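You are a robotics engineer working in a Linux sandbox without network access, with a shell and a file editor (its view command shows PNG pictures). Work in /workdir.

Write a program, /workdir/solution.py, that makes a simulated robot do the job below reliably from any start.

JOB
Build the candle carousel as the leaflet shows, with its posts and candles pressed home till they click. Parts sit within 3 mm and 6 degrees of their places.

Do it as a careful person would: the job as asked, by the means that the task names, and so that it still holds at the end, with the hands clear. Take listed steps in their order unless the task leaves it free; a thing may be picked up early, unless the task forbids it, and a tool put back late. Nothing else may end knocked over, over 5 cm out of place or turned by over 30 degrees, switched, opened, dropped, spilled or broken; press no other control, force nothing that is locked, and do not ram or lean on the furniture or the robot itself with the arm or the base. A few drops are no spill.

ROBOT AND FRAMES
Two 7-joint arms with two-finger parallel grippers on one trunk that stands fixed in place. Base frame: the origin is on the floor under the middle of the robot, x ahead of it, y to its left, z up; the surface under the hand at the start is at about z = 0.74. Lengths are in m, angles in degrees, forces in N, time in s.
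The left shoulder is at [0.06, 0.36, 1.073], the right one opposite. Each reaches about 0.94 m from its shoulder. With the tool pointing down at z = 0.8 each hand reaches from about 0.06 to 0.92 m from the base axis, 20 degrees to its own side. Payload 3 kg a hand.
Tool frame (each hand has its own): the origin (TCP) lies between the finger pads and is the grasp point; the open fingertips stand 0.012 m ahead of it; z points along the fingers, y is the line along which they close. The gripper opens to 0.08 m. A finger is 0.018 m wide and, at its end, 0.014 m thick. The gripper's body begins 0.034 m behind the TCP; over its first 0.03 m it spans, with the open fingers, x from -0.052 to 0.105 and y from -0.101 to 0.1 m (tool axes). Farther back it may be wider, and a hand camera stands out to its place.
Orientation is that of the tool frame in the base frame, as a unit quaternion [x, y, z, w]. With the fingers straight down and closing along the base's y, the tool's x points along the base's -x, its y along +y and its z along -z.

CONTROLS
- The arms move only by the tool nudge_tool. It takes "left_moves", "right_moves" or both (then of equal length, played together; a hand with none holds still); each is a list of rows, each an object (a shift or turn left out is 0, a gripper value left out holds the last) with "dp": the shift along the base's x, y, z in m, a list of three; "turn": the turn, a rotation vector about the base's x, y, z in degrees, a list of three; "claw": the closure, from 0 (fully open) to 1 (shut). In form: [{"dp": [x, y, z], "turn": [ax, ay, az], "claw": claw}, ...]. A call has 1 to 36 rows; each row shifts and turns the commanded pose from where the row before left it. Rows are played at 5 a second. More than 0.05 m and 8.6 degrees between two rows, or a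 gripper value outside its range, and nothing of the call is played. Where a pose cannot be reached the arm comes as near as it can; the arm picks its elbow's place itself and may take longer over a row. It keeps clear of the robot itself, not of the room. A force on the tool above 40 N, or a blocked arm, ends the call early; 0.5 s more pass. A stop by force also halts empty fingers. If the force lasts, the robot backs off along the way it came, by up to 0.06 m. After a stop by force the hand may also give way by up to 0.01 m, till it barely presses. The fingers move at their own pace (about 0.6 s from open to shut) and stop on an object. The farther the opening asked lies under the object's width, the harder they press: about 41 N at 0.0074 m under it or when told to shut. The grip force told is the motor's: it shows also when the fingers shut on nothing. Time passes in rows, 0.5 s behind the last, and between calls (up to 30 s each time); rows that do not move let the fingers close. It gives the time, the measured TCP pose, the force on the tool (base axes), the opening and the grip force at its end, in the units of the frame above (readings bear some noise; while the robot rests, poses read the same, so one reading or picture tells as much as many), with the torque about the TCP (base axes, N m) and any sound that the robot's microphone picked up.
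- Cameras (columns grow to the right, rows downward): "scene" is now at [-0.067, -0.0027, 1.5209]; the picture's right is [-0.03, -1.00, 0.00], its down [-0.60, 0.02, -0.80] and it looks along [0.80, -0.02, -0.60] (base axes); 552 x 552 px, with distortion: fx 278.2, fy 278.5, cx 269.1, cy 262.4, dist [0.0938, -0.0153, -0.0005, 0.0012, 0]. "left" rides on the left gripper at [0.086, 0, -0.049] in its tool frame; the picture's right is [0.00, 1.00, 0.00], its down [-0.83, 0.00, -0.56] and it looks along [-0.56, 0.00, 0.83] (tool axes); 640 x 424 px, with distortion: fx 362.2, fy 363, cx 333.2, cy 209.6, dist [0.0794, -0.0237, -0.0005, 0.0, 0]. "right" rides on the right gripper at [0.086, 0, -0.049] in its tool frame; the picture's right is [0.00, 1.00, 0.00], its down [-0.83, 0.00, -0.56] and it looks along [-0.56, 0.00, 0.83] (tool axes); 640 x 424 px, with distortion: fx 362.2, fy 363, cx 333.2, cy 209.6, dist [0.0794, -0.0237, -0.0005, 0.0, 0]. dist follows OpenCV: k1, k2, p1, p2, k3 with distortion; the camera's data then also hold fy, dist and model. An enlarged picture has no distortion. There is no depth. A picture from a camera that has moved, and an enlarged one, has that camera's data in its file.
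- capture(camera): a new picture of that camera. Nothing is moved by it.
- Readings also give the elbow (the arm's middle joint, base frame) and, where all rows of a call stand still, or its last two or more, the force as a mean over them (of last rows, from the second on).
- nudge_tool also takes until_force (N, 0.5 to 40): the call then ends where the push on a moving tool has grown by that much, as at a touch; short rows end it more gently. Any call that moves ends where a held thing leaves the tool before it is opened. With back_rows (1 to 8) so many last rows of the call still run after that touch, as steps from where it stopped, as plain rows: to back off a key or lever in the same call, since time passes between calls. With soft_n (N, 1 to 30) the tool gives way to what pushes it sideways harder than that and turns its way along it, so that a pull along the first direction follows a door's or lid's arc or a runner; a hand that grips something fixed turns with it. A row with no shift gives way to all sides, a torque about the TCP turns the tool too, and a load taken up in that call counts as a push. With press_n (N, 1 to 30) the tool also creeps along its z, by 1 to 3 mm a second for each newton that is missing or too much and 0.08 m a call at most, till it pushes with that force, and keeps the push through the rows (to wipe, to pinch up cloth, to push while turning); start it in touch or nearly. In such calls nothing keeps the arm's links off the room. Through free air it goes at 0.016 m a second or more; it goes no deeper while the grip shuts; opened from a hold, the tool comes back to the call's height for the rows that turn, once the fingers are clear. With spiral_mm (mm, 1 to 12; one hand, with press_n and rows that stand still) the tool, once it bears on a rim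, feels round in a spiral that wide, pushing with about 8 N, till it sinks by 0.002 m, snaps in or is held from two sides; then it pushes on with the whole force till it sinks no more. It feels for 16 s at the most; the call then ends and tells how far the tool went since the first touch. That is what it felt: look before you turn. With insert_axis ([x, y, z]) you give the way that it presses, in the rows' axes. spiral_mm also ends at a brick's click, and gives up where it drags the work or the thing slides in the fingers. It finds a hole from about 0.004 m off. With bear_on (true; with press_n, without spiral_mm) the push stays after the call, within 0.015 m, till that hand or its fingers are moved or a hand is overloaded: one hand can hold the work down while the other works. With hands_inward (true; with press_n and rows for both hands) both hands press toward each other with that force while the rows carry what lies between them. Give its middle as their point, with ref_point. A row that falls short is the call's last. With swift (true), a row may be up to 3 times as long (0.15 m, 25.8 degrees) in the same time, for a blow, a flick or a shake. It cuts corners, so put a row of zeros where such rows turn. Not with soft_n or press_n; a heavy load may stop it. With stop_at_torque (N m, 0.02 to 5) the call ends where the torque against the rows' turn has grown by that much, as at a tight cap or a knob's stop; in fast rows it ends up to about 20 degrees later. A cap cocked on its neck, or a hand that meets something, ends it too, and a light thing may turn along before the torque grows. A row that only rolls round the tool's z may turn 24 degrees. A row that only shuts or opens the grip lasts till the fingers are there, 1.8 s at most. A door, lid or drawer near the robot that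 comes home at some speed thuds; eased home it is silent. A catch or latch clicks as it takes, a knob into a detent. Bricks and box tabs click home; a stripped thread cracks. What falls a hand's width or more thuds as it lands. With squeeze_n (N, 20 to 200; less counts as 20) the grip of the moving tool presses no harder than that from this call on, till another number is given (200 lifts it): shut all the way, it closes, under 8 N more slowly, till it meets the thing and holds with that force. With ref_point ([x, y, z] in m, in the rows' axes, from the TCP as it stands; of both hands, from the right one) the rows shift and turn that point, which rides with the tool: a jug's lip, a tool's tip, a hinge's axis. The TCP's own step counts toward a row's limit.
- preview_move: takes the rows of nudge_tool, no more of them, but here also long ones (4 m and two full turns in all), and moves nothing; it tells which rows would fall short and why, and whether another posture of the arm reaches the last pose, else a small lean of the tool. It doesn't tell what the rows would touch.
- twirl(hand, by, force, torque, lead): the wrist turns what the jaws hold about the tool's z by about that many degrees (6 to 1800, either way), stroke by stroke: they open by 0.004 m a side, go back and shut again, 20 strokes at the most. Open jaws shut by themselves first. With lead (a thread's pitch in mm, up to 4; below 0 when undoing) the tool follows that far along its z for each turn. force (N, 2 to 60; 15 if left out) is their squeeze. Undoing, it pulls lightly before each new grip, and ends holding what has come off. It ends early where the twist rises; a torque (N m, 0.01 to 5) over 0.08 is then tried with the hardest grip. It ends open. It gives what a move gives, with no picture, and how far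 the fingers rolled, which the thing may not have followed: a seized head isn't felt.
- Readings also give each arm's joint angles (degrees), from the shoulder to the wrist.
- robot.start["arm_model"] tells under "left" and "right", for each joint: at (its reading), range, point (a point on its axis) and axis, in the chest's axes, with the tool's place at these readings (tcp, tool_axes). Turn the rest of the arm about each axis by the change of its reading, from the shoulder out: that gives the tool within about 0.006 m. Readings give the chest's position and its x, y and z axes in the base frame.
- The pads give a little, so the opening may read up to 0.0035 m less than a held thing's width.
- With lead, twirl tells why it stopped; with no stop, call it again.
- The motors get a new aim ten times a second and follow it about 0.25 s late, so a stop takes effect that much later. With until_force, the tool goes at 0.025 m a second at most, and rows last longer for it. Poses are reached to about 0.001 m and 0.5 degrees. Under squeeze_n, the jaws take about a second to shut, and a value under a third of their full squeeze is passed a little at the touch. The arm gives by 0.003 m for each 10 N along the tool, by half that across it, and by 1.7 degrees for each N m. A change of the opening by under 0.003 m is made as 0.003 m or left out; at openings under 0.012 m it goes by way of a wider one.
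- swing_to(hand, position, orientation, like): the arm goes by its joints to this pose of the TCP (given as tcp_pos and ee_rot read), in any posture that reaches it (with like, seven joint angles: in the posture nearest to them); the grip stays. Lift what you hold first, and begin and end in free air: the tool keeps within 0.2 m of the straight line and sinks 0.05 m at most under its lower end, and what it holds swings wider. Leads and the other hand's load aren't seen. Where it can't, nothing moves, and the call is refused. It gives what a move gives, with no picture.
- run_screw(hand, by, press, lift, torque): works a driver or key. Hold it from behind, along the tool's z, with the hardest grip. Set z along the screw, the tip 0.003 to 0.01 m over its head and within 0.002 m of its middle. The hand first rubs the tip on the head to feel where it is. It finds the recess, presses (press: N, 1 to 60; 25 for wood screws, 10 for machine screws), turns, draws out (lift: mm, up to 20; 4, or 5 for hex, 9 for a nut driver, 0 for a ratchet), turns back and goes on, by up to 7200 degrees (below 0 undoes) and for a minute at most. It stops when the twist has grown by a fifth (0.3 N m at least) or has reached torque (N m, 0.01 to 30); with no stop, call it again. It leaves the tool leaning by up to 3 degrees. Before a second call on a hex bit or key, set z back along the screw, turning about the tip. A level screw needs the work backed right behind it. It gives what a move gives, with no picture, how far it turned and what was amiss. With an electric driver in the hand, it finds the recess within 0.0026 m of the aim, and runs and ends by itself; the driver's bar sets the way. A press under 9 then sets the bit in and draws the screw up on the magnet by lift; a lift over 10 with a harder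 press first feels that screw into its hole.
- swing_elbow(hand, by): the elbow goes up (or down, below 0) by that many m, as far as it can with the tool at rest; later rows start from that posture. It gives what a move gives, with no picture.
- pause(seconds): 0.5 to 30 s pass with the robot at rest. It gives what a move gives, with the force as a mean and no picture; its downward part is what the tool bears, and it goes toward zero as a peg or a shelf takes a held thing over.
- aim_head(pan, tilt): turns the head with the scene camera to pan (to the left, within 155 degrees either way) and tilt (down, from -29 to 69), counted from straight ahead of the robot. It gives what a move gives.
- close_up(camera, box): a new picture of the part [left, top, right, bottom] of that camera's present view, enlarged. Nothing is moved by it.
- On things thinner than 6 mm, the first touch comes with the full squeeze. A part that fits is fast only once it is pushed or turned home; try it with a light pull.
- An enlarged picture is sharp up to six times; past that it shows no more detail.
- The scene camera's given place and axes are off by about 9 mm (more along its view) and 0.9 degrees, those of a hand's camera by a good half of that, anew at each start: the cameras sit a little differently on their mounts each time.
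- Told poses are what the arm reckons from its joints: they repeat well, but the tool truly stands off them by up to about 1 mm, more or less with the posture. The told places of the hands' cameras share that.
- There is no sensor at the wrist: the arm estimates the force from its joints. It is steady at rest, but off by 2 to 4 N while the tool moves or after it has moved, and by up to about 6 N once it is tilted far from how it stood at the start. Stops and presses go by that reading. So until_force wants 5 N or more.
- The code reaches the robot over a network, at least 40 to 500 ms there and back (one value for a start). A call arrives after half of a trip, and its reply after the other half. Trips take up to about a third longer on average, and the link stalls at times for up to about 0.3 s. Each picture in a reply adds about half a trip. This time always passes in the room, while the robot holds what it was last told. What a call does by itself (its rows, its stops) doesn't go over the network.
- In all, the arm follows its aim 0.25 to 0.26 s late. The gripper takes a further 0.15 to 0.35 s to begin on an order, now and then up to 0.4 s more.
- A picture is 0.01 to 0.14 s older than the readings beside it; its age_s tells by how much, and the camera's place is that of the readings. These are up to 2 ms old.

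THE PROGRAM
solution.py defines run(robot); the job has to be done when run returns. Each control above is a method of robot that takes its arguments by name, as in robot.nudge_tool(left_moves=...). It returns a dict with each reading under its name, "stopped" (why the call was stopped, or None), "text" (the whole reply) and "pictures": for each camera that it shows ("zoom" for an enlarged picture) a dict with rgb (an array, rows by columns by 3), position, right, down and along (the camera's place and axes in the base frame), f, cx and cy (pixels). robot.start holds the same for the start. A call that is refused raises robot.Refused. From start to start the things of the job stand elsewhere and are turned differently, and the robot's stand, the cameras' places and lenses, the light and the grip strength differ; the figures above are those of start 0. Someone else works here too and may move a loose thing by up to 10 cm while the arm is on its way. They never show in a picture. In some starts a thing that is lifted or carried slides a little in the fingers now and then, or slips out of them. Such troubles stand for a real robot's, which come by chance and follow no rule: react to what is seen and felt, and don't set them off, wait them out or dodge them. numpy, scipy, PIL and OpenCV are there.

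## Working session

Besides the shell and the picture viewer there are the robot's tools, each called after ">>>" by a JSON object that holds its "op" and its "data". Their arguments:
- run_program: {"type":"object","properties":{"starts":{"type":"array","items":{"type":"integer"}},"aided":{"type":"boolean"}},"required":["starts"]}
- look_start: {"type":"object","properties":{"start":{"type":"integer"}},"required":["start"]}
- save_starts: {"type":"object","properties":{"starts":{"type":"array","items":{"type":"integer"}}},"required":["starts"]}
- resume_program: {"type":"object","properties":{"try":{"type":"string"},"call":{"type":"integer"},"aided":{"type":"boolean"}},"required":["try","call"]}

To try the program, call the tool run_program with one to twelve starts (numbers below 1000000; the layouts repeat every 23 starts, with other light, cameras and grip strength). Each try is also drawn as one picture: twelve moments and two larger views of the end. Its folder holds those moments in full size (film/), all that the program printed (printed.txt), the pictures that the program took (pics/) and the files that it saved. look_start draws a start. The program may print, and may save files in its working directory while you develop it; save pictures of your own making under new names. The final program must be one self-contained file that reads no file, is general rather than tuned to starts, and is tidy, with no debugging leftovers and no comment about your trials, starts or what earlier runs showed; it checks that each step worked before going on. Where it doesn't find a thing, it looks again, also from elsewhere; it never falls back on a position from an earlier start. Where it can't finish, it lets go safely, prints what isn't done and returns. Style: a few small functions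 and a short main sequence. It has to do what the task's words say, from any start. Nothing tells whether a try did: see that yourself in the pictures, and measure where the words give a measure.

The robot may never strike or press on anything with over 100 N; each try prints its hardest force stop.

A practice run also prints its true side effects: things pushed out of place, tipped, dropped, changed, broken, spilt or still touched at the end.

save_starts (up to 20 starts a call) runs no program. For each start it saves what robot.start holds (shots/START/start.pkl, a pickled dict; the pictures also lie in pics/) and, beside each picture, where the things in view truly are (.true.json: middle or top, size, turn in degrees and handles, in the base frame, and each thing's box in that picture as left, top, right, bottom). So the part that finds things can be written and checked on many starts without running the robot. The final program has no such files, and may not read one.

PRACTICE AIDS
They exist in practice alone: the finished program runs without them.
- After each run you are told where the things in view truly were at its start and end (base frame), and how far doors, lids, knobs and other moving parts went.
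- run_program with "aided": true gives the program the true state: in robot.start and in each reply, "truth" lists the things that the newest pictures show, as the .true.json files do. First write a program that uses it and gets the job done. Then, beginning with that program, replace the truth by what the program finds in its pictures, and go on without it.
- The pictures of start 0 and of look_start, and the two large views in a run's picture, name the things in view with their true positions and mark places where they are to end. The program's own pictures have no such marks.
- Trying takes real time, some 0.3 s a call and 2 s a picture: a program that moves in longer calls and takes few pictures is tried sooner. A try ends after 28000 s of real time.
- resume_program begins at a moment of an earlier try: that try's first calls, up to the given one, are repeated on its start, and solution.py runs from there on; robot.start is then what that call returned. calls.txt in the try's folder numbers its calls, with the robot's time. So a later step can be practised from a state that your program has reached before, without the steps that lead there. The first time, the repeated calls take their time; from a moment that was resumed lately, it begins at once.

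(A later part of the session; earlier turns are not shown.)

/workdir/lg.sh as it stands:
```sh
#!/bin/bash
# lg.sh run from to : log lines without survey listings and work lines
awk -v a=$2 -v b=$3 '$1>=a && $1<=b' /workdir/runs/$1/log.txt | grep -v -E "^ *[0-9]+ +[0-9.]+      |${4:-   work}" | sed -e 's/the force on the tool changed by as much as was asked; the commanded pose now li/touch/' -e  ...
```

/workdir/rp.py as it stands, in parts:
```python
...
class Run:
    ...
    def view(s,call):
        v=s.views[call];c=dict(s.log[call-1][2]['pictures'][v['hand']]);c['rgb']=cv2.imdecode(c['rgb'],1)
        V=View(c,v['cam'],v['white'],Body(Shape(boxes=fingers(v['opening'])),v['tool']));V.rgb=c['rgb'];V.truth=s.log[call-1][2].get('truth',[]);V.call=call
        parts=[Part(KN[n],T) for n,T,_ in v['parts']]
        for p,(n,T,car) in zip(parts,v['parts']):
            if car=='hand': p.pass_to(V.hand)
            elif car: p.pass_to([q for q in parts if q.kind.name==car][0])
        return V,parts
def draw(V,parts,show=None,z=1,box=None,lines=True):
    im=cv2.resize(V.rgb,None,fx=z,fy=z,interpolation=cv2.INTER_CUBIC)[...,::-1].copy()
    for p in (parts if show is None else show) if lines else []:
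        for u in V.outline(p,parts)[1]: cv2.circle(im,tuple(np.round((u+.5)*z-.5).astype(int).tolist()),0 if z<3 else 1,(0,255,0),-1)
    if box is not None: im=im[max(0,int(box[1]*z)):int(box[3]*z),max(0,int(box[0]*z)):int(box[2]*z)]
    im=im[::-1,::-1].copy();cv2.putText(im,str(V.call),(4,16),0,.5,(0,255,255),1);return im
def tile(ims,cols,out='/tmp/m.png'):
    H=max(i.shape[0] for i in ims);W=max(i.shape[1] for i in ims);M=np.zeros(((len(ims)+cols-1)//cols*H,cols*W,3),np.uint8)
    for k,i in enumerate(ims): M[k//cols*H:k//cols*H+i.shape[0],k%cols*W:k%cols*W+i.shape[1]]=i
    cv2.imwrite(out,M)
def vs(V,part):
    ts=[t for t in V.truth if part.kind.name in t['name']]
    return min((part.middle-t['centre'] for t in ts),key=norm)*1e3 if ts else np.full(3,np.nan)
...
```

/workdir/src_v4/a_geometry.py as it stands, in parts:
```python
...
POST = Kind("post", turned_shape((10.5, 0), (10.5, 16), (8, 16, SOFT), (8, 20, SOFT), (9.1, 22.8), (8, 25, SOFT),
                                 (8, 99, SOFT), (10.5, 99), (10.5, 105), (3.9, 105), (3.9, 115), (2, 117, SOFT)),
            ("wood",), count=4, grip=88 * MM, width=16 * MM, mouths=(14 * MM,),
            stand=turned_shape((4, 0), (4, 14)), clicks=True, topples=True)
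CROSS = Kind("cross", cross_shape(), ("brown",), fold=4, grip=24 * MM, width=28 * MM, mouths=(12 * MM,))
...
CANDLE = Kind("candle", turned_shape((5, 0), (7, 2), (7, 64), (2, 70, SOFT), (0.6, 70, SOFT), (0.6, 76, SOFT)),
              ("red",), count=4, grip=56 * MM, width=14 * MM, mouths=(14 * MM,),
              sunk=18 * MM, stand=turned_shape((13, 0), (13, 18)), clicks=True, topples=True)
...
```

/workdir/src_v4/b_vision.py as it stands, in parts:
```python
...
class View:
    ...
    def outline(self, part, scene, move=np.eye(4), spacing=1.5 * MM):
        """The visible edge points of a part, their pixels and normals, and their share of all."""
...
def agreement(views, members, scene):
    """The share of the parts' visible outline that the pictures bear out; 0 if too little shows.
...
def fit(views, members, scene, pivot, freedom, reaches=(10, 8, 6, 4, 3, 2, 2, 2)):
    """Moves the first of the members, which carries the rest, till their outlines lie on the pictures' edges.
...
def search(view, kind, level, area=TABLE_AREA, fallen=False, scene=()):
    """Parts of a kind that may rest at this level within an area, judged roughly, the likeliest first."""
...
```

```bash
cd /workdir; grep -E "calibrated|  work|  base" runs/029_start53/log.txt | sed -e 's/  */ /g' | cut -c1-150 | awk 'NR<22 || NR%4==0'; python rp.py 029_start53 237 241 249 253
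```

```text
 36 62.5 calibrated left [ 0.5 -1.4 7.8] [3.2 4.7 1.1] [709. 0.3 740.6] lean 0.0 spin 11 vs truth [ 0.1 -0.7 1.1]
 56 96.9 calibrated right [ 2.3 -1.2 -3. ] [-5. 0.1 -5.9] [708.8 0.5 739.6] lean 0.0 spin 10 vs truth [-0.2 -0.5 0.1]
 80 137.3 work [710.9 2.3 739. ] lean 0.1 spin 11 0.55 vs truth [ 1.9 1.3 -0.5]
 80 137.3 base [710.9 2.3 739. ] lean 0.1 spin 11 0.55 vs truth [ 1.9 1.3 -0.5]
 99 199.1 work [598.8 -3.7 740.6] lean 0.1 spin 8 0.91 vs truth [-0.2 0.3 1.1]
 113 222.1 work [599. -5.1 740.6] lean 0.1 spin 8 0.88 vs truth [ 0. -1. 1.1]
 116 229.5 work [599. -5. 740.6] lean 0.1 spin 8 0.95 vs truth [-0. -1. 1.1]
 122 235.7 work [599. -5.1 740.5] lean 0.1 spin 8 0.92 vs truth [ 0. -1.1 1. ]
 136 260.0 work [599. -5. 740.6] lean 0.1 spin 8 0.86 vs truth [ 0. -1. 1.1] tt [ 0.4 -0.1 24. ] lean 0.0 spin 31 0.94
 139 267.1 work [598.7 -5.1 740.2] lean 0.2 spin 8 0.93 vs truth [-0.4 -1.1 0.7] tt [ 0.5 -0.2 23.9] lean 0.0 spin 31 0.91
 145 272.9 work [598.9 -5.2 740.3] lean 0.2 spin 8 0.91 vs truth [-0.2 -1.2 0.8] tt [ 0.1 0.3 23.8] lean 0.1 spin 32 0.94
 159 296.5 work [600.1 -4.1 740.3] lean 0.3 spin 8 0.87 vs truth [ 1. -0.1 0.8] tt [ 0.2 0.2 23.9] lean 0.1 spin 32 0.87
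 162 303.7 work [599.6 -4.6 740.4] lean 0.3 spin 8 0.88 vs truth [ 0.5 -0.7 0.9] tt [ 0.2 0.3 23.9] lean 0.1 spin 32 0.96
 168 309.7 work [599.8 -4.5 740.1] lean 0.3 spin 8 0.87 vs truth [ 0.7 -0.6 0.6] tt [ 0.4 0.1 24.1] lean 0.1 spin 32 0.88
 205 362.8 work [600.4 -3.7 740.1] lean 0.3 spin 8 0.50 vs truth [1.4 0.2 0.6] tt [ 0.6 0.2 24.2] lean 0.1 spin 32 0.56
 205 362.8 base [600.4 -3.7 740.1] lean 0.3 spin 8 0.50 vs truth [1.4 0.2 0.6]
 229 425.6 work [601. -3.6 740.1] lean 0.3 spin 8 0.51 vs truth [2. 0.3 0.6] tt [ 0.4 0.1 24.2] lean 0.1 spin 32 0.67
 229 425.6 base [601. -3.6 740.1] lean 0.3 spin 8 0.51 vs truth [2. 0.3 0.6]
 398 763.2 work [601.1 -3.4 739.9] lean 0.4 spin 8 0.51 vs truth [2.1 0.5 0.4] tt [ 0.2 0.1 24.2] lean 0.2 spin 32 0.64
 422 827.8 work [599.7 -4.2 740. ] lean 0.4 spin 8 0.57 vs truth [ 0.7 -0.3 0.5] tt [-0.1 -0. 23.9] lean 0.3 spin 31 0.67
 422 827.8 base [599.7 -4.2 740. ] lean 0.4 spin 8 0.59 vs truth [ 0.7 -0.3 0.5]
 490 1003.1 work [592. -8.9 740.1] lean 0.1 spin 9 0.00 vs truth [0.1 0. 0.6] tt [-0. -0.1 23.6] lean 0.3 spin 28 0.00
 516 1042.8 work [590.5 -9. 740.8] lean 0.5 spin 10 0.90 vs truth [-1.4 -0.1 1.3] tt [-0.4 -0.2 23.7] lean 0.5 spin 29 0.90
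 531 1061.2 work [590.8 -9.1 740.6] lean 0.1 spin 10 0.92 vs truth [-1.2 -0.1 1.1] tt [-0.1 -0.4 23.5] lean 0.3 spin 28 0.83
 562 1108.7 work [591.1 -10.4 740.6] lean 0.2 spin 10 0.88 vs truth [-0.9 -1.4 1.1] tt [-0.4 -0.4 23.7] lean 0.2 spin 28 0.85
 609 1174.3 work [592.4 -9.1 740.5] lean 0.0 spin 10 0.89 vs truth [ 0.4 -0.1 1. ]
 621 1187.2 work [592.6 -9.1 740.3] lean 0.1 spin 10 0.88 vs truth [ 0.6 -0.1 0.8]
 653 1224.3 work [592.5 -9.7 740.4] lean 0.1 spin 10 0.83 vs truth [ 0.5 -0.7 0.9]
 687 1268.5 work [591.7 -9.5 740.7] lean 0.0 spin 10 0.00 vs truth [-0.3 -0.5 1.2]
 739 1360.8 work [591.5 -9.2 740.8] lean 0.1 spin 10 0.84 vs truth [-0.5 -0.2 1.3]
 753 1378.0 work [591.6 -9.1 740.8] lean 0.3 spin 10 0.00 vs truth [-0.4 -0.2 1.3]
 809 1497.9 work [591.8 -9.1 740.4] lean 0.1 spin 10 0.90 vs truth [-0.1 -0.1 0.9]
 821 1511.5 work [592.1 -8.5 740.6] lean 0.2 spin 10 0.93 vs truth [0.1 0.6 1.1]
 883 1640.6 work [591.9 -9.8 740.4] lean 0.1 spin 10 0.83 vs truth [-0.1 -0.8 0.9]
 959 1750.8 work [592.6 -7.7 741.4] lean 0.3 spin 10 0.49 vs truth [1.7 1.2 1.9]
 978 1808.0 work [591. -9.1 739.6] lean 0.1 spin 10 0.81 vs truth [ 0. -0. 0.1]
```

View /tmp/m.png

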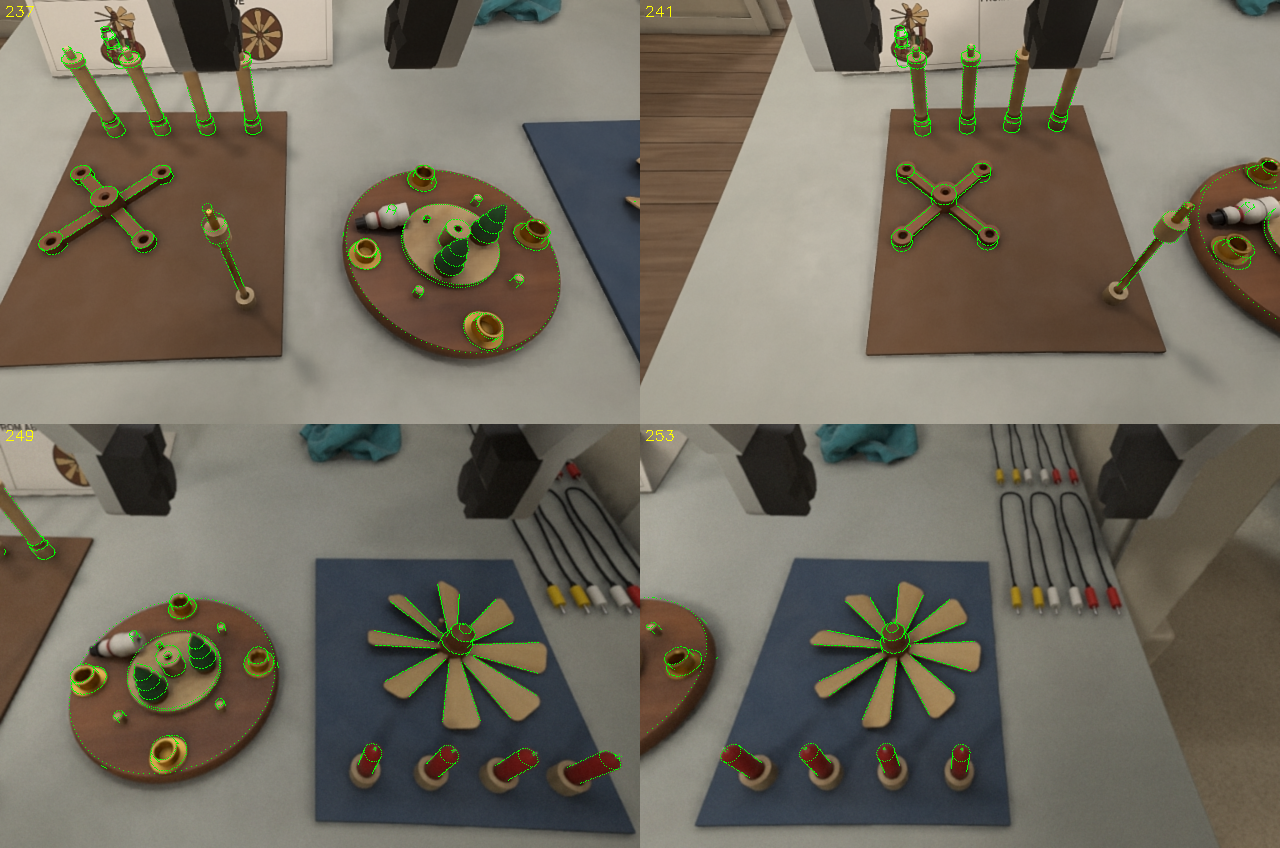

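```bash
cd /workdir; cat > /tmp/t1.py <<'EOF'
from rp import *
R=Run('029_start53')
for c in (237,241,249,253):
    V,parts=R.view(c); b=parts[0]; p0=b.pose
    a0=agreement([V],[b],parts); fit([V],[b],parts,b.pose,(4,4,1,.2,.2,4))
    print(c,'share %.2f'%V.outline(b,parts)[3],'%.2f -> %.2f'%(a0,agreement([V],[b],parts)),(b.pose-p0)[:3,3]*1e3,vs(V,b))
EOF
PYTHONPATH=/workdir:$PYTHONPATH python /tmp/t1.py; ./lg.sh 029_start56 505 528 NONE; ./lg.sh 029_start53 950 965 NONE; ./lg.sh 029_start52 270 420 | cut -c1-200; grep snowman runs/029_start52/log.txt | head -3;  awk '$1>=276 && $1<=406' runs/029_start52/log.txt | grep -E "post|survey" | sed 's/  */ /g' | cut -c1-140
```

```text
237 share 0.92 0.63 -> 0.88 [ 1.1 -0.2  0.2] [3.1 0.1 0.8]
241 share 0.36 0.36 -> 0.88 [5.  0.5 0.4] [7.  0.8 0.9]
249 share 0.92 0.42 -> 0.80 [-2.2 -0.8 -0.2] [-0.2 -0.5  0.4]
253 share 0.26 0.39 -> 0.93 [-2.6 -0.5 -0.1] [-0.6 -0.2  0.5]
 508 870.4 CHOOSE True right vane wheel [ 645. -225.1 745.8] lean 0.4 spin 40 | tool [ 644.7 -225.1 782.8] lean 179.6 spin 55 | to [600.5 62.3 945.5] lean 179.9 spin 44 
 513 879.6 rest vane wheel moved [-0.4 0.1 0.4] lean 0.7 0.94 vs truth [0.3 1.9 0.2]
 516 884.8 fetched [ 644.5 -225.1 746.2] lean 0.7 spin 40 vs truth [0.3 1.9 0.2] w 23.1 local [ 0.6 -0.1 37. ] lean 179.9 spin 15
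 520 890.3 work [600.6 62.4 741.1] lean 0.2 spin 89 0.00 vs truth [-0.3 1.5 1.6]
 520 890.3 held [ 0.2 0.4 36.6] lean 179.9 spin 15 0.87 w 23.1 vs truth [-0. 1.6 -0. ] 0.5s
 523 893.5 TROUBLE in locate_work the base is not where it was
 523 893.5 TROUBLE in measure_held the base is not where it was
 523 893.5 TROUBLE in align the base is not where it was
 523 893.5 TROUBLE in insert the base is not where it was
 523 893.5 TROUBLE in put the base is not where it was
 523 893.5 TROUBLE in build_in the base is not where it was
 527 917.1 -> row 33 (right hand): the force on the tool changed by as much as was asked; the commanded pose now [] [0.6439, -0.2258, 0.7828] [1.2, -0.7, 1.8] 0.0231
 959 1750.8 work [592.6 -7.7 741.4] lean 0.3 spin 10 0.49 vs truth [1.7 1.2 1.9]
 959 1750.8 survey 4 views 35s
 959 1750.8 base at [592.6 -7.7 741.4] lean 0.3 spin 10
 960 1750.8 CHOOSE True right candle [ 501.6 -374.4 744.5] lean 0.0 spin 0 | tool [ 501.6 -374.4 800.5] lean 170.0 spin 135 | to [608.5 -92.5 820.1] lean 169.8 spin 100 
 965 1787.9 rest candle moved [-1.1 1. 0.3] lean 0.0 0.58 vs truth [-0.6 0.5 1.8]
 271 507.2 rest post moved [1. 0.4 0.5] lean 0.1 0.86 vs truth [-0.3 0.6 -0.4]
 274 512.4 fetched [864.6 323.6 745.1] lean 0.1 spin 0 vs truth [-0.3 0.6 -1.4] w 15.6 local [29.7 0.7 81.6] lean 160.0 spin -29
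 276 516.0 -> row 7 (left hand): the held thing left the tool; the commanded pose is now the measured one ['heard: thud'] [0.7761, 0.114, 0.9716] [1.4, 0.3, 0.3] 0.0
 276 516.0 TROUBLE in put the left hand was stopped on its way
 276 516.0 TROUBLE in build_in the left hand was stopped on its way
 299 546.1 survey 4 views 78s
 299 546.1 base at [660.5 -1.8 738.3] lean 0.1 spin 4
 304 582.0 CHOOSE True left post [869.5 263.2 743.7] lean 0.0 spin 0 | tool [869.5 263.2 831.7] lean 160.0 spin -30 | to [710.2 -45.3 846.3] lean 159.9 spin -101 
 309 592.8 rest post moved [-0.5 0.3 1.4] lean 0.1 0.79 vs truth [ 0.1 0.5 -0.4]
 312 598.0 fetched [869. 263.5 745.1] lean 0.1 spin 0 vs truth [ 0.1 0.5 -1.4] w 15.6 local [29.8 0.7 82. ] lean 159.7 spin -29
 316 603.2 held [29.5 -0.2 81.4] lean 159.7 spin -29 0.84 w 15.6 vs truth [ 0.4 -0.1 -0.2] 0.3s
 319 609.6 held [29.5 -0.2 81.3] lean 159.7 spin -29 0.77 w 15.6 vs truth [0.1 0.6 0.3] 0.3s
 319 609.6 aligned True [ 0.3 -0.1 22.1] lean 0.1 spin 0 | tool [710.2 -44.9 868.3] lean 159.8 spin -101
 321 613.4 -> row 8 (left hand): touch [] [0.7106, -0.0437, 0.8477] [1.1, 0.4, 1.1] 0.0156
 321 613.4 inserted True [-0.8 0.3 1.5] lean 0.2 spin -0
 325 617.0 -> ['heard: snap'] [0.7111, -0.0442, 0.8464] [-4.8, 3.7, 16.1] 0.0156
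 326 617.9 pressed True
 328 620.0 DONE post left: 2
 329 620.0 CHOOSE True left post [874.1 203.5 743.7] lean 0.2 spin -0 | tool [874.4 203.6 831.7] lean 160.2 spin -15 | to [611. 42. 847.8] lean 160.0 spin -131 
 335 628.9 rest post moved [-0.6 -0.1 1.3] lean 0.1 0.77 vs truth [-0.4 0.5 -0.5]
 338 634.1 fetched [873.5 203.4 745. ] lean 0.1 spin -0 vs truth [-0.4 0.5 -1.5] w 16.0 local [30.1 -0.6 82.3] lean 160.0 spin -14
 342 640.4 held [29.7 -0.5 81.8] lean 160.1 spin -14 0.85 w 16.0 vs truth [-0.4 0.3 -0.9] 0.3s
 345 645.4 held [29.7 -0.4 81.7] lean 160.1 spin -14 0.69 w 16.0 vs truth [-0.2 0.3 -0.2] 0.3s
 348 647.8 held [29.6 -0.3 81.5] lean 160.1 spin -14 0.67 w 16.0 vs truth [ 0.4 0. -0. ] 0.3s
 348 647.8 aligned True [ 0.1 0.5 22.4] lean 0.2 spin -0 | tool [611.2 41.9 869.2] lean 160.4 spin -131
 350 651.7 -> row 8 (left hand): touch [] [0.6115, 0.0421, 0.8482] [-1.3, 0.4, 1.8] 0.016
 350 651.7 inserted True [-0.1 0.7 1.4] lean 0.2 spin -0
 353 654.3 -> ['heard: snap'] [0.6115, 0.0422, 0.8468] [-7.5, 2.3, 15.5] 0.016
 354 655.2 pressed True
 356 657.5 DONE post left: 1
 356 657.5 TROUBLE in plan_move no hand can bring a post to its seat
 356 657.5 TROUBLE in build_in no hand can bring a post to its seat
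 377 690.6 survey 4 views 2s
 377 690.6 base at [659.8 -1.7 738.6] lean 0.2 spin 4
 377 690.6 TROUBLE in plan_move no hand can bring a post to its seat
 377 690.6 TROUBLE in build_in no hand can bring a post to its seat
 401 736.7 survey 4 views 2s
 401 736.7 base at [660. -1.7 738.4] lean 0.2 spin 4
 406 752.4 DETOUR True left post [794. 93.2 748.9] lean 86.6 spin 143 | tool [756.5 121.1 752.7] lean 176.6 spin -37 | to [629.8 275. 757.3] lean 180.0 spin -60 
 411 765.0 rest post moved [-0.4 1.1 0.5] lean 86.6 0.87 vs truth [-0.4 -0.1 -1.1]
 413 769.9 -> row 2 (left hand): touch [] [0.7562, 0.1222, 0.7574] [-0.2, -0.7, 0.0] 0.0279
 414 771.2 fetched [793.6 94.3 749.5] lean 86.6 spin 144 vs truth [-0.4 0.9 -1.1] w 14.6 local [-47.7 0.2 5.3] lean 90.0 spin -180
 418 789.9 -> row 24 (left hand): the force on the tool changed by as much as was asked; the commanded pose now l [] [0.63, 0.2746, 0.7605] [1.3, -0.3, -0.3] 0.0146
  87  159.4      snowman [637.1 357.6 745. ] lean 0.1 spin 0 0.85 vs truth [-0.9 -0.4 -1. ]
 138  275.3      snowman [637.2 357.5 745. ] lean 0.0 spin 0 0.86 vs truth [-0.8 -0.5 -1. ]
 217  422.0 CHOOSE True left snowman [637.2 357.5 745. ] lean 0.0 spin 0 | tool [637.2 357.5 770. ] lean 180.0 spin -30 | to [688.5 -15.5 794. ] lean 179.9 spin -27 
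 299 546.1 survey 4 views 78s
 299 546.1 post [616.9 -51.3 758.5] lean 0.1 spin -71 0.83 seated
 299 546.1 post [874.1 203.5 743.7] lean 0.2 spin -0 0.83 vs truth [ 0.3 0.5 -1.8]
 299 546.1 post [869.5 263.2 743.7] lean 0.0 spin 0 0.84 vs truth [ 0.5 0.2 -1.8]
 299 546.1 post [794.2 93.4 748.5] lean 86.7 spin 143 0.77 vs truth [ 0.3 -0.8 -2. ]
 304 582.0 CHOOSE True left post [869.5 263.2 743.7] lean 0.0 spin 0 | tool [869.5 263.2 831.7] lean 160.0 spin -30 | to [710.2 -45.3 846.3]
 309 592.8 rest post moved [-0.5 0.3 1.4] lean 0.1 0.79 vs truth [ 0.1 0.5 -0.4]
 328 620.0 DONE post left: 2
 329 620.0 CHOOSE True left post [874.1 203.5 743.7] lean 0.2 spin -0 | tool [874.4 203.6 831.7] lean 160.2 spin -15 | to [611. 42. 847.8] l
 335 628.9 rest post moved [-0.6 -0.1 1.3] lean 0.1 0.77 vs truth [-0.4 0.5 -0.5]
 356 657.5 DONE post left: 1
 356 657.5 TROUBLE in plan_move no hand can bring a post to its seat
 356 657.5 TROUBLE in build_in no hand can bring a post to its seat
 377 690.6 survey 4 views 2s
 377 690.6 post [616.3 -51.3 758.7] lean 0.2 spin -71 0.83 seated
 377 690.6 post [610.3 41.9 758.7] lean 0.2 spin -116 0.83 seated
 377 690.6 post [709.4 -45.3 758.4] lean 0.2 spin -71 0.85 seated
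 377 690.6 post [794. 93. 748.7] lean 86.7 spin 143 0.75 vs truth [ 0.2 -1.1 -1.9]
 377 690.6 TROUBLE in plan_move no hand can bring a post to its seat
 377 690.6 TROUBLE in build_in no hand can bring a post to its seat
 401 736.7 survey 4 views 2s
 401 736.7 post [616.5 -51.2 758.6] lean 0.2 spin -71 0.84 seated
 401 736.7 post [610.5 41.9 758.5] lean 0.2 spin -116 0.84 seated
 401 736.7 post [709.6 -45.2 758.3] lean 0.2 spin -71 0.84 seated
 401 736.7 post [794. 93.2 748.9] lean 86.6 spin 143 0.73 vs truth [ 0.1 -1. -1.6]
 406 752.4 DETOUR True left post [794. 93.2 748.9] lean 86.6 spin 143 | tool [756.5 121.1 752.7] lean 176.6 spin -37 | to [629.8 275. 757.3]
```

```bash
cd /workdir; cat > /tmp/t1.py <<'EOF'
from rp import *
R=Run('029_start56')
ims=[]
for c in (520,523):
    V,parts=R.view(c); b=parts[0]; p0=b.pose
    rigid=[b]+[p for p in parts if p.carrier is b and p.kind in (POST,CROSS,CANDLE)]
    ims.append(draw(V,parts))
    print(c,[(p.kind.name,round(V.outline(p,parts)[3],2),round(agreement([V],[p],parts),2)) for p in rigid],agreement([V],rigid,parts))
    fit([V],rigid,parts,b.pose,(4,4,1,.2,.2,4)); print((b.pose-p0)[:3,3]*1e3,agreement([V],rigid,parts))
    ims.append(draw(V,parts))
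tile(ims,2)
EOF
PYTHONPATH=/workdir:$PYTHONPATH python /tmp/t1.py
```

```text
520 [('base', np.float64(0.09), np.float64(0.0)), ('cross', np.float64(0.38), np.float64(0.36)), ('post', np.float64(0.0), np.float64(0.0)), ('post', np.float64(0.15), np.float64(0.0)), ('post', np.float64(0.29), np.float64(0.66)), ('post', np.float64(0.0), np.float64(0.0)), ('candle', np.float64(0.0), np.float64(0.0)), ('candle', np.float64(0.44), np.float64(0.61)), ('candle', np.float64(0.0), np.float64(0.0)), ('candle', np.float64(0.7), np.float64(0.64))] 0.5467150433947218
[-0.1  0.5  0.6] 0.674252138360272
523 [('base', np.float64(0.08), np.float64(0.0)), ('cross', np.float64(0.41), np.float64(0.63)), ('post', np.float64(0.0), np.float64(0.0)), ('post', np.float64(0.21), np.float64(0.51)), ('post', np.float64(0.21), np.float64(0.51)), ('post', np.float64(0.0), np.float64(0.0)), ('candle', np.float64(0.23), np.float64(0.0)), ('candle', np.float64(0.4), np.float64(0.48)), ('candle', np.float64(0.0), np.float64(0.0)), ('candle', np.float64(0.64), np.float64(0.45))] 0.46055831371357386
[-0.  -0.3  0.2] 0.49064973382875154
```

View /tmp/m.png

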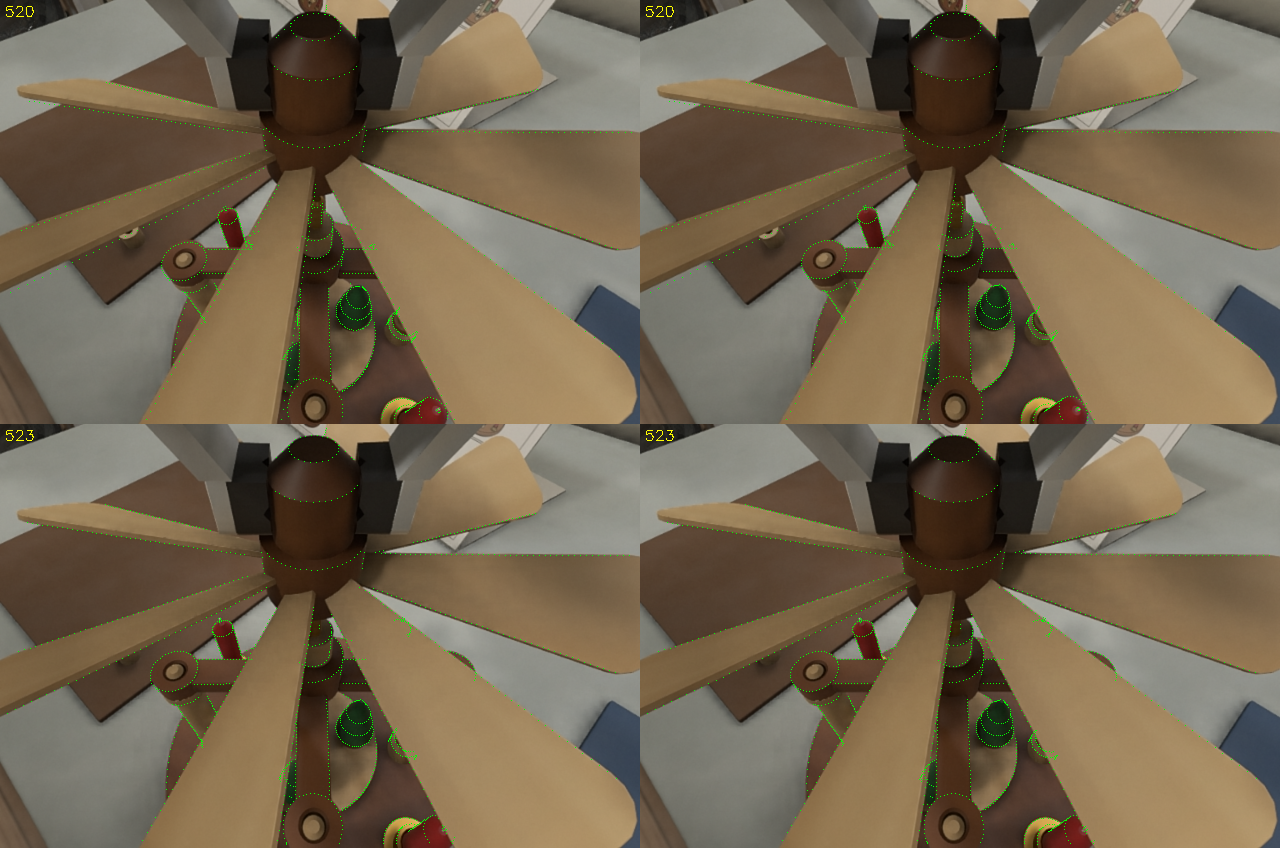

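```bash
cd /workdir; ./lg.sh 029_start53 465 590 "rest" | cut -c1-175; python rp.py 029_start53 $(python - <<'EOF'
from rp import *
R=Run('029_start53')
v=[c for c in R.views if 505<c<566]
print(v[1],v[3],v[-3],v[-1])
EOF
)
```

```text
 467 960.0 CHOOSE True left snowman [530.5 288.7 760.2] lean 97.1 spin 57 | tool [543.8 309.6 762.2] lean 132.9 spin 57 | to [619.6 13.8 794.1] lean 130.0 spin -128 
 475 976.6 fetched [533.6 288.8 760. ] lean 98.1 spin 57 vs truth [ 0.1 0.2 -0.8] w 22.6 local [15.8 -0.1 19.3] lean 130.0 spin -0
 483 990.6 inspected [16.2 -0.9 18.5] lean 130.9 spin 0 0.00 vs truth [ 0.3 -0.6 0.1] 0.1s
 490 1003.1 work [592. -8.9 740.1] lean 0.1 spin 9 0.00 vs truth [0.1 0. 0.6] tt [-0. -0.1 23.6] lean 0.3 spin 28 0.00
 490 1003.1 held [16.2 -0.8 18.5] lean 131.0 spin 0 0.68 w 22.6 vs truth [-0.1 0.3 0.8] 0.1s
 493 1010.1 work [591.7 -8.5 740.7] lean 0.5 spin 10 0.84 vs truth [-0.2 0.4 1.2] tt [-0. -0.1 23.9] lean 0.2 spin 28 0.74
 493 1010.1 held [16.2 -0.8 18.5] lean 131.0 spin 0 0.18 w 22.6 vs truth [-0.3 0.5 0.7] 0.5s
 496 1012.6 work [591.3 -8.7 740.6] lean 0.6 spin 10 0.73 vs truth [-0.6 0.2 1.1] tt [-0. -0.1 23.9] lean 0.3 spin 28 0.76
 496 1012.6 held [16.2 -0.8 18.5] lean 131.0 spin 0 0.28 w 22.6 vs truth [-0.6 0.1 0.4] 0.5s
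 496 1012.6 aligned True [-0.5 -0. 15.9] lean 0.2 spin 0 | tool [618.8 12.6 810.8] lean 131.2 spin -126
 498 1015.8 inserted True [-0.3 -0.2 -0.6] lean 0.4 spin -0
 502 1019.0 work [590.8 -8.4 740.7] lean 0.6 spin 10 0.88 vs truth [-1. 0.4 1.2] tt [-0.3 -0.3 23.9] lean 0.3 spin 28 0.94
 502 1019.0 DONE snowman left: 0
 503 1019.0 CHOOSE True left post [780.7 393.1 749.8] lean 0.1 spin 0 | tool [780.6 393.1 837.8] lean 179.9 spin -45 | to [553.7 -63.1 848.7] lean 179.4 spin -80 
 512 1036.4 fetched [783.1 391.6 749.8] lean 0.2 spin 0 vs truth [-2.8 1.5 3.3] w 16.0 local [ 0.2 -0.5 88.1] lean 179.9 spin -45
 516 1042.8 work [590.5 -9. 740.8] lean 0.5 spin 10 0.90 vs truth [-1.4 -0.1 1.3] tt [-0.4 -0.2 23.7] lean 0.5 spin 29 0.90
 516 1042.8 held [-0.6 -0.8 87.3] lean 179.7 spin -45 0.64 w 16.0 vs truth [-2.1 2.2 4.3] 0.3s
 519 1049.1 work [590.9 -9.1 740.8] lean 0.3 spin 10 0.91 vs truth [-1.1 -0.2 1.3] tt [-0.3 -0.3 23.5] lean 0.4 spin 28 0.87
 519 1049.1 held [-0.5 -0.7 87.2] lean 179.8 spin -45 0.80 w 16.0 vs truth [-1.7 1.6 4.2] 0.3s
 522 1051.2 work [590.9 -9.1 740.9] lean 0.2 spin 10 0.92 vs truth [-1.1 -0.2 1.4] tt [-0.2 -0.4 23.5] lean 0.4 spin 28 0.86
 522 1051.2 held [-0.5 -0.7 87. ] lean 179.8 spin -45 0.77 w 16.0 vs truth [-1.7 1.6 4.4] 0.3s
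 522 1051.2 aligned True [-0.2 0.1 22.1] lean 0.1 spin 0 | tool [553.9 -63.1 869.9] lean 179.5 spin -65
 524 1053.6 -> row 4 (left hand): touch [] [0.5537, -0.0631, 0.8656] [-1.3, -1.0, 0.9] 0.016
 524 1053.6 inserted False [-0.4 0.1 17.8] lean 0.1 spin 0
 528 1056.6 work [590.7 -9. 740.5] lean 0.2 spin 10 0.94 vs truth [-1.3 -0.1 1. ] tt [-0.1 -0.4 23.4] lean 0.3 spin 28 0.90
 528 1056.6 held [-0.5 -0.8 87.2] lean 179.7 spin -45 0.71 w 16.0 vs truth [-1.3 2.4 4.9] 0.3s
 531 1061.2 work [590.8 -9.1 740.6] lean 0.1 spin 10 0.92 vs truth [-1.2 -0.1 1.1] tt [-0.1 -0.4 23.5] lean 0.3 spin 28 0.83
 531 1061.2 held [-0.5 -0.8 87.1] lean 179.8 spin -45 0.78 w 16.0 vs truth [-1.2 1.7 4.2] 0.3s
 531 1061.2 aligned True [-0.5 0.1 22.2] lean 0.2 spin -0 | tool [553.5 -62.9 869.8] lean 179.5 spin -65
 533 1063.6 -> row 4 (left hand): touch [] [0.5536, -0.0632, 0.8658] [-1.6, -0.3, 0.4] 0.016
 534 1070.0 -> row 5 (left hand): it sank and bears again, or is held from two sides; the commanded pose is now th ['heard: snap'] [0.5526, -0.06, 0.8516] [-2.0, -0.4, -0.1] 0
 534 1070.0 inserted False [-2. 2.6 4. ] lean 0.1 spin 0
 536 1072.1 DONE post left: 3
 537 1072.1 CHOOSE True left post [783.4 333.9 748.9] lean 0.1 spin -0 | tool [783.2 333.9 836.9] lean 179.9 spin -45 | to [645. -46.9 848.5] lean 179.9 spin -110 
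 546 1086.4 fetched [784.1 331.2 748.8] lean 0.2 spin -0 vs truth [-1.9 2. 2.3] w 16.0 local [-0.4 0.3 88.3] lean 179.7 spin -45
 550 1092.0 work [591. -10.8 740.6] lean 0.1 spin 10 0.89 vs truth [-1. -1.8 1.1] tt [-0.3 -0.4 23.7] lean 0.3 spin 28 0.85
 550 1092.0 held [-1.1 -0.3 87.6] lean 179.3 spin -45 0.83 w 16.0 vs truth [-0.4 1.2 3.2] 0.3s
 553 1098.3 work [591.1 -10.5 740.4] lean 0.1 spin 10 0.88 vs truth [-1. -1.5 0.9] tt [-0.4 -0.4 23.7] lean 0.2 spin 28 0.85
 553 1098.3 held [-1. -0.3 87.8] lean 179.4 spin -45 0.82 w 16.0 vs truth [0.1 2.1 3.2] 0.3s
 553 1098.3 aligned True [-0.5 -0.1 22.2] lean 0.4 spin -0 | tool [645.6 -48.2 870.5] lean 179.0 spin -110
 555 1100.9 -> row 4 (left hand): touch [] [0.6456, -0.0476, 0.864] [-1.8, -0.8, 2.2] 0.016
 555 1100.9 inserted False [-0.1 0.7 15.7] lean 0.3 spin 0
 559 1104.0 work [591.2 -10.7 740.4] lean 0.2 spin 10 0.87 vs truth [-0.9 -1.7 0.9] tt [-0.3 -0.3 23.7] lean 0.3 spin 28 0.84
 559 1104.0 held [-0.8 -0.5 88. ] lean 179.5 spin -45 0.84 w 16.0 vs truth [-0.2 1.9 2.8] 0.3s
 562 1108.7 work [591.1 -10.4 740.6] lean 0.2 spin 10 0.88 vs truth [-0.9 -1.4 1.1] tt [-0.4 -0.4 23.7] lean 0.2 spin 28 0.85
 562 1108.7 held [-0.9 -0.8 87.9] lean 179.4 spin -45 0.82 w 16.0 vs truth [0.5 2.3 3.3] 0.3s
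 562 1108.7 aligned True [-0.1 0.6 21.9] lean 0.1 spin 0 | tool [645.9 -47.9 870.7] lean 179.2 spin -110
 564 1111.6 -> row 5 (left hand): touch [] [0.6457, -0.0479, 0.8634] [-0.1, -0.1, -0.1] 0.016
 565 1114.5 -> row 5 (left hand): it sank and bears again, or is held from two sides; the commanded pose is now th [] [0.6478, -0.0481, 0.8527] [-1.6, -0.3, 2.4] 0.016
 565 1114.5 inserted False [0.2 1. 4. ] lean 0.8 spin 0
 573 1126.8 inspected [-1.2 -1.3 90.4] lean 179.6 spin -45 0.75 vs truth [-0. -1.5 0.6] 0.1s
 580 1138.0 work [591.3 -11.2 740.3] lean 0.1 spin 10 0.82 vs truth [-0.8 -2.2 0.8] tt [-0.3 -0.4 23.7] lean 0.1 spin 29 0.96
 580 1138.0 held [-1. -0.9 90.3] lean 179.8 spin -45 0.83 w 16.0 vs truth [-0.8 -0.2 1.2] 0.3s
 583 1144.3 work [591. -11.2 740.4] lean 0.1 spin 10 0.90 vs truth [-1. -2.3 0.9] tt [-0.3 -0.4 23.6] lean 0.1 spin 29 0.89
 583 1144.3 held [-1.1 -0.8 90.5] lean 179.9 spin -45 0.76 w 16.0 vs truth [-0.7 -0.3 0.8] 0.3s
 586 1146.6 work [591.3 -11.3 740.7] lean 0.1 spin 10 0.91 vs truth [-0.7 -2.4 1.2] tt [-0.2 -0.4 23.6] lean 0.0 spin 29 0.89
 586 1146.6 held [-1.2 -0.8 90.1] lean 179.9 spin -45 0.78 w 16.0 vs truth [-1. -0.8 1. ] 0.3s
 586 1146.6 aligned True [ 0.4 0.4 21.8] lean 0.1 spin 0 | tool [645.7 -47.6 872.6] lean 179.7 spin -49
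 588 1150.0 -> row 8 (left hand): touch [] [0.6456, -0.0471, 0.8524] [-2.5, -0.3, 0.4] 0.016
 588 1150.0 inserted True [0.4 0. 1.6] lean 0.4 spin 0
```

View /tmp/m.png

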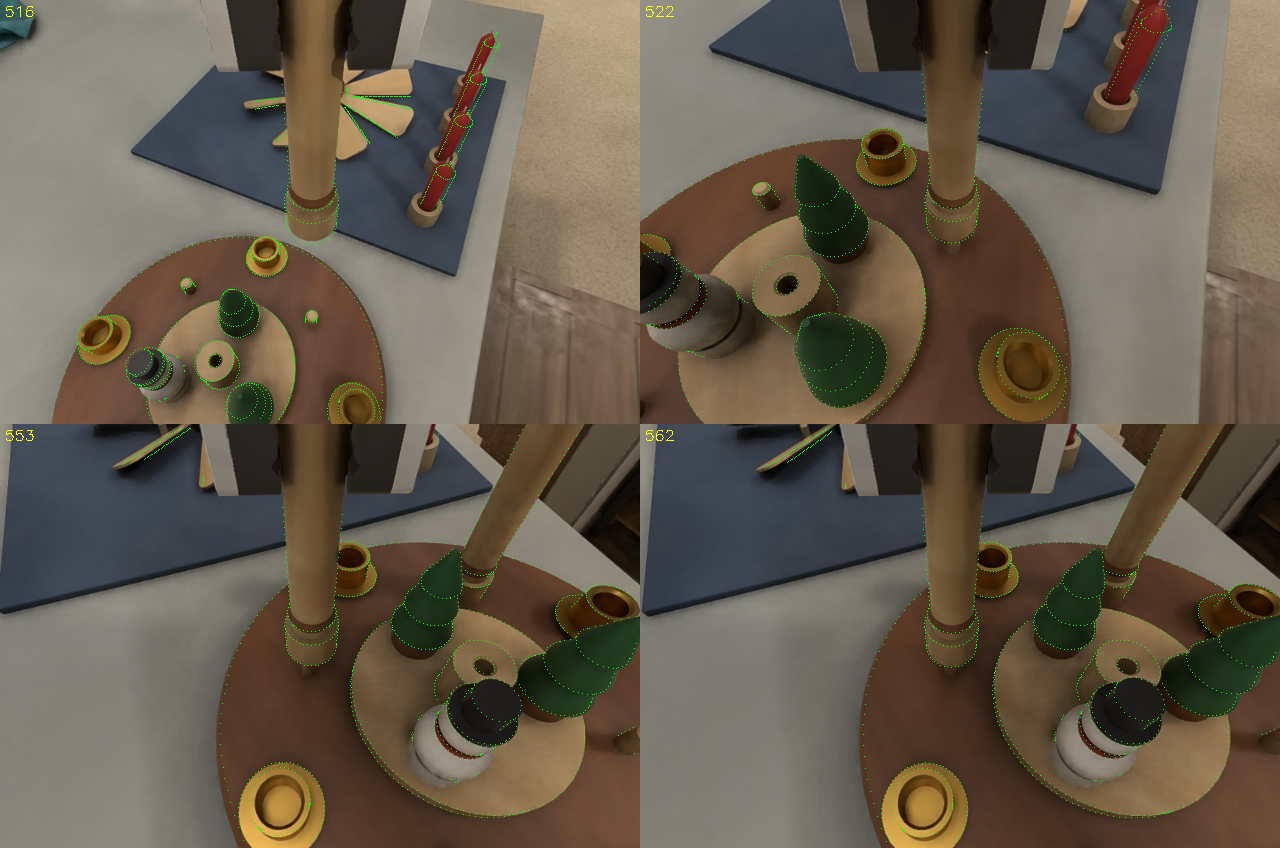

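```bash
cd /workdir; grep -E "^ *[0-9]+ +[0-9.]+      post \[78" runs/029_start53/log.txt | sed 's/  */ /g' | cut -c1-120; grep -E "rest post" runs/029_start53/log.txt| sed 's/  */ /g'; python - <<'EOF'
import glob,re,collections,numpy as np
d=collections.defaultdict(list)
for f in sorted(glob.glob('runs/02[89]*/log.txt')):
    for l in open(f):
        m=re.search(r'fetched \[([^\]]*)\] lean ([\d.]+)',l)
        if m and float(m.group(2))<5:
            z=float(m.group(1).split()[2])
            if z>743 or True: d[f.split('/')[1]].append(z-746)
for k,v in d.items(): print(k,' '.join('%.1f'%b for b in v))
EOF
```

```text
 80 137.3 post [786.1 274.2 745.4] lean 0.1 spin 0 0.73 vs truth [ 0. 4.2 -0.1]
 80 137.3 post [783.8 334.1 747.7] lean 0.0 spin -0 0.72 vs truth [-2.2 4.1 2.2]
 80 137.3 post [781.3 393.5 748.5] lean 0.0 spin -0 0.72 vs truth [-4.7 3.5 3. ]
 80 137.3 post [789.2 213.9 745. ] lean 0.1 spin -0 0.65 vs truth [ 2.1 4. -0.5]
 205 362.8 post [785.2 273.9 747.4] lean 0.0 spin 0 0.70 vs truth [-0.8 3.9 1.9]
 205 362.8 post [783.1 333.5 747.8] lean 0.1 spin -0 0.71 vs truth [-3. 3.5 2.3]
 205 362.8 post [780.5 392.8 747.8] lean 0.0 spin -0 0.73 vs truth [-5.5 2.8 2.3]
 205 362.8 post [788.8 213.8 746. ] lean 0.0 spin -0 0.62 vs truth [1.8 3.8 0.5]
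 229 425.6 post [784.5 274.1 749. ] lean 0.0 spin 0 0.71 vs truth [-1.5 4. 3.5]
 229 425.6 post [782.8 333.5 748.8] lean 0.1 spin -0 0.69 vs truth [-3.3 3.6 3.3]
 229 425.6 post [780. 392.7 748. ] lean 0.0 spin -0 0.67 vs truth [-6. 2.7 2.5]
 229 425.6 post [789.1 213.6 746.4] lean 0.1 spin -0 0.65 vs truth [2.2 3.6 0.9]
 422 827.8 post [785.9 274.5 749.1] lean 0.1 spin 0 0.71 vs truth [0. 4.4 3.6]
 422 827.8 post [784. 334.2 749. ] lean 0.1 spin -0 0.72 vs truth [-2.1 4.2 3.5]
 422 827.8 post [781.3 393.7 750. ] lean 0.1 spin 0 0.64 vs truth [-4.8 3.7 4.5]
 422 827.8 post [788.7 214.1 747.7] lean 0.0 spin -0 0.61 vs truth [1.6 4. 2.2]
 462 935.1 post [785.5 274.1 748.5] lean 0.1 spin 0 0.72 vs truth [-0.5 4.1 3. ]
 462 935.1 post [783.4 333.9 748.9] lean 0.1 spin -0 0.66 vs truth [-2.7 3.9 3.4]
 462 935.1 post [780.7 393.1 749.8] lean 0.1 spin 0 0.70 vs truth [-5.4 3.1 4.3]
 462 935.1 post [789.6 213.9 747.5] lean 0.0 spin -0 0.64 vs truth [2.6 3.9 2. ]
 509 1031.7 rest post moved [ 2.4 -1.4 0. ] lean 0.2 0.64 vs truth [-2.8 1.5 4.3]
 543 1081.2 rest post moved [ 0.7 -2.7 -0.1] lean 0.2 0.65 vs truth [-1.9 1. 3.3]
 602 1164.4 rest post moved [ 0.2 -5. -1.2] lean 0.1 0.81 vs truth [-0.4 -0.9 1.8]
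 637 1204.7 rest post moved [-3.3 -5.8 -1. ] lean 0.2 0.84 vs truth [ 0.2 -1.7 1.1]
028_start23 -4.7 0.7 0.3 -0.1 0.6 1.0 0.9 0.9 0.8 0.7 0.7 0.0 0.3 0.3 -0.2 0.3
028_start28 -6.6 0.6 0.4 0.3 0.5 0.5 0.5 0.4 0.8 0.8 0.5 0.9 -0.8 -1.2 -3.1 -3.3 -0.3
028_start29 -6.4 0.1 -0.1 0.7 0.1 0.7 0.7 0.7 0.6 0.3 0.0 -0.4 0.4 -0.4 -0.8 -0.6 -0.4
028_start30 -5.7 0.3 -0.3 -0.2 -0.1 0.1 1.1 0.0 0.2 0.2 0.3 0.1 -0.7 -0.1 0.4 -0.1 -0.6
028_start31 -6.1 0.0 -0.3 0.2 0.0 -0.1 0.1 -0.1 -0.2 0.1 0.2 -1.0 -1.9 -1.1 -1.2 -0.9
028_start34 -6.1 -0.3 0.4 -1.5 0.1 0.0 0.0 -0.2 -0.1 -0.1 -0.2 -0.7 -0.8 -0.5 -0.8 -0.8
028_start47 -6.3 -0.3 -0.6 -0.1 -0.6 -0.4 -0.2 -0.2 -0.4 -0.1 -0.2 -1.3 -0.8 -0.6 -0.3 0.0 -0.4
028_start48 -5.9 -0.5 -0.5 -1.8 -0.2 0.2 0.1 0.0 0.1 0.0 -0.2 -1.0 -1.2 -0.7 -0.4 -0.2
028_start49 -5.6 0.3 0.2 -0.3 0.7 0.5 0.1 0.3 0.4 0.5 0.2 -0.8 -0.9 0.2 -0.9 -0.6
028_start50 -5.9 0.5 0.2 0.3 0.5 0.9 0.6 0.8 1.0 0.9 0.5 0.2 -0.4 0.2 -0.4 -0.3
029_start51 -6.1 0.2 -0.1 -0.1 0.0 -0.1 0.1 0.4 0.1 0.1 -0.2 -0.1 -0.4 -0.4 -0.7 -0.2
029_start52 -6.5 -1.0 -1.1 -1.7 -0.8 -0.8 -0.9 -0.9 -1.0 -0.8 -0.7 -0.8 -0.4 -0.6 -0.8 -0.4
029_start53 -5.4 0.3 1.2 -0.6 0.2 3.8 2.8 1.3 0.6 0.7 1.2 1.7 -0.6 0.1 0.3 0.4 -0.4 -0.8 -1.2 -1.1
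029_start55 -6.6 -0.5 -0.5 -0.5 -0.8 -0.2 -0.3 -0.3 0.0 -0.1 -0.4 0.2 0.2 0.4 0.5 0.8
029_start56 -5.4 0.2 0.2 -0.7 0.0 -0.3 -0.1 0.1 0.4 0.0 0.4 -0.1 0.1 -0.3 -0.4 0.2 0.0
029_start57 -6.3 -0.1 0.2 -0.3 0.1 23.0 -0.5 -0.4 -0.6 -0.3 0.2 0.1 -1.0 -0.2 -0.7 -0.6 -1.0
```

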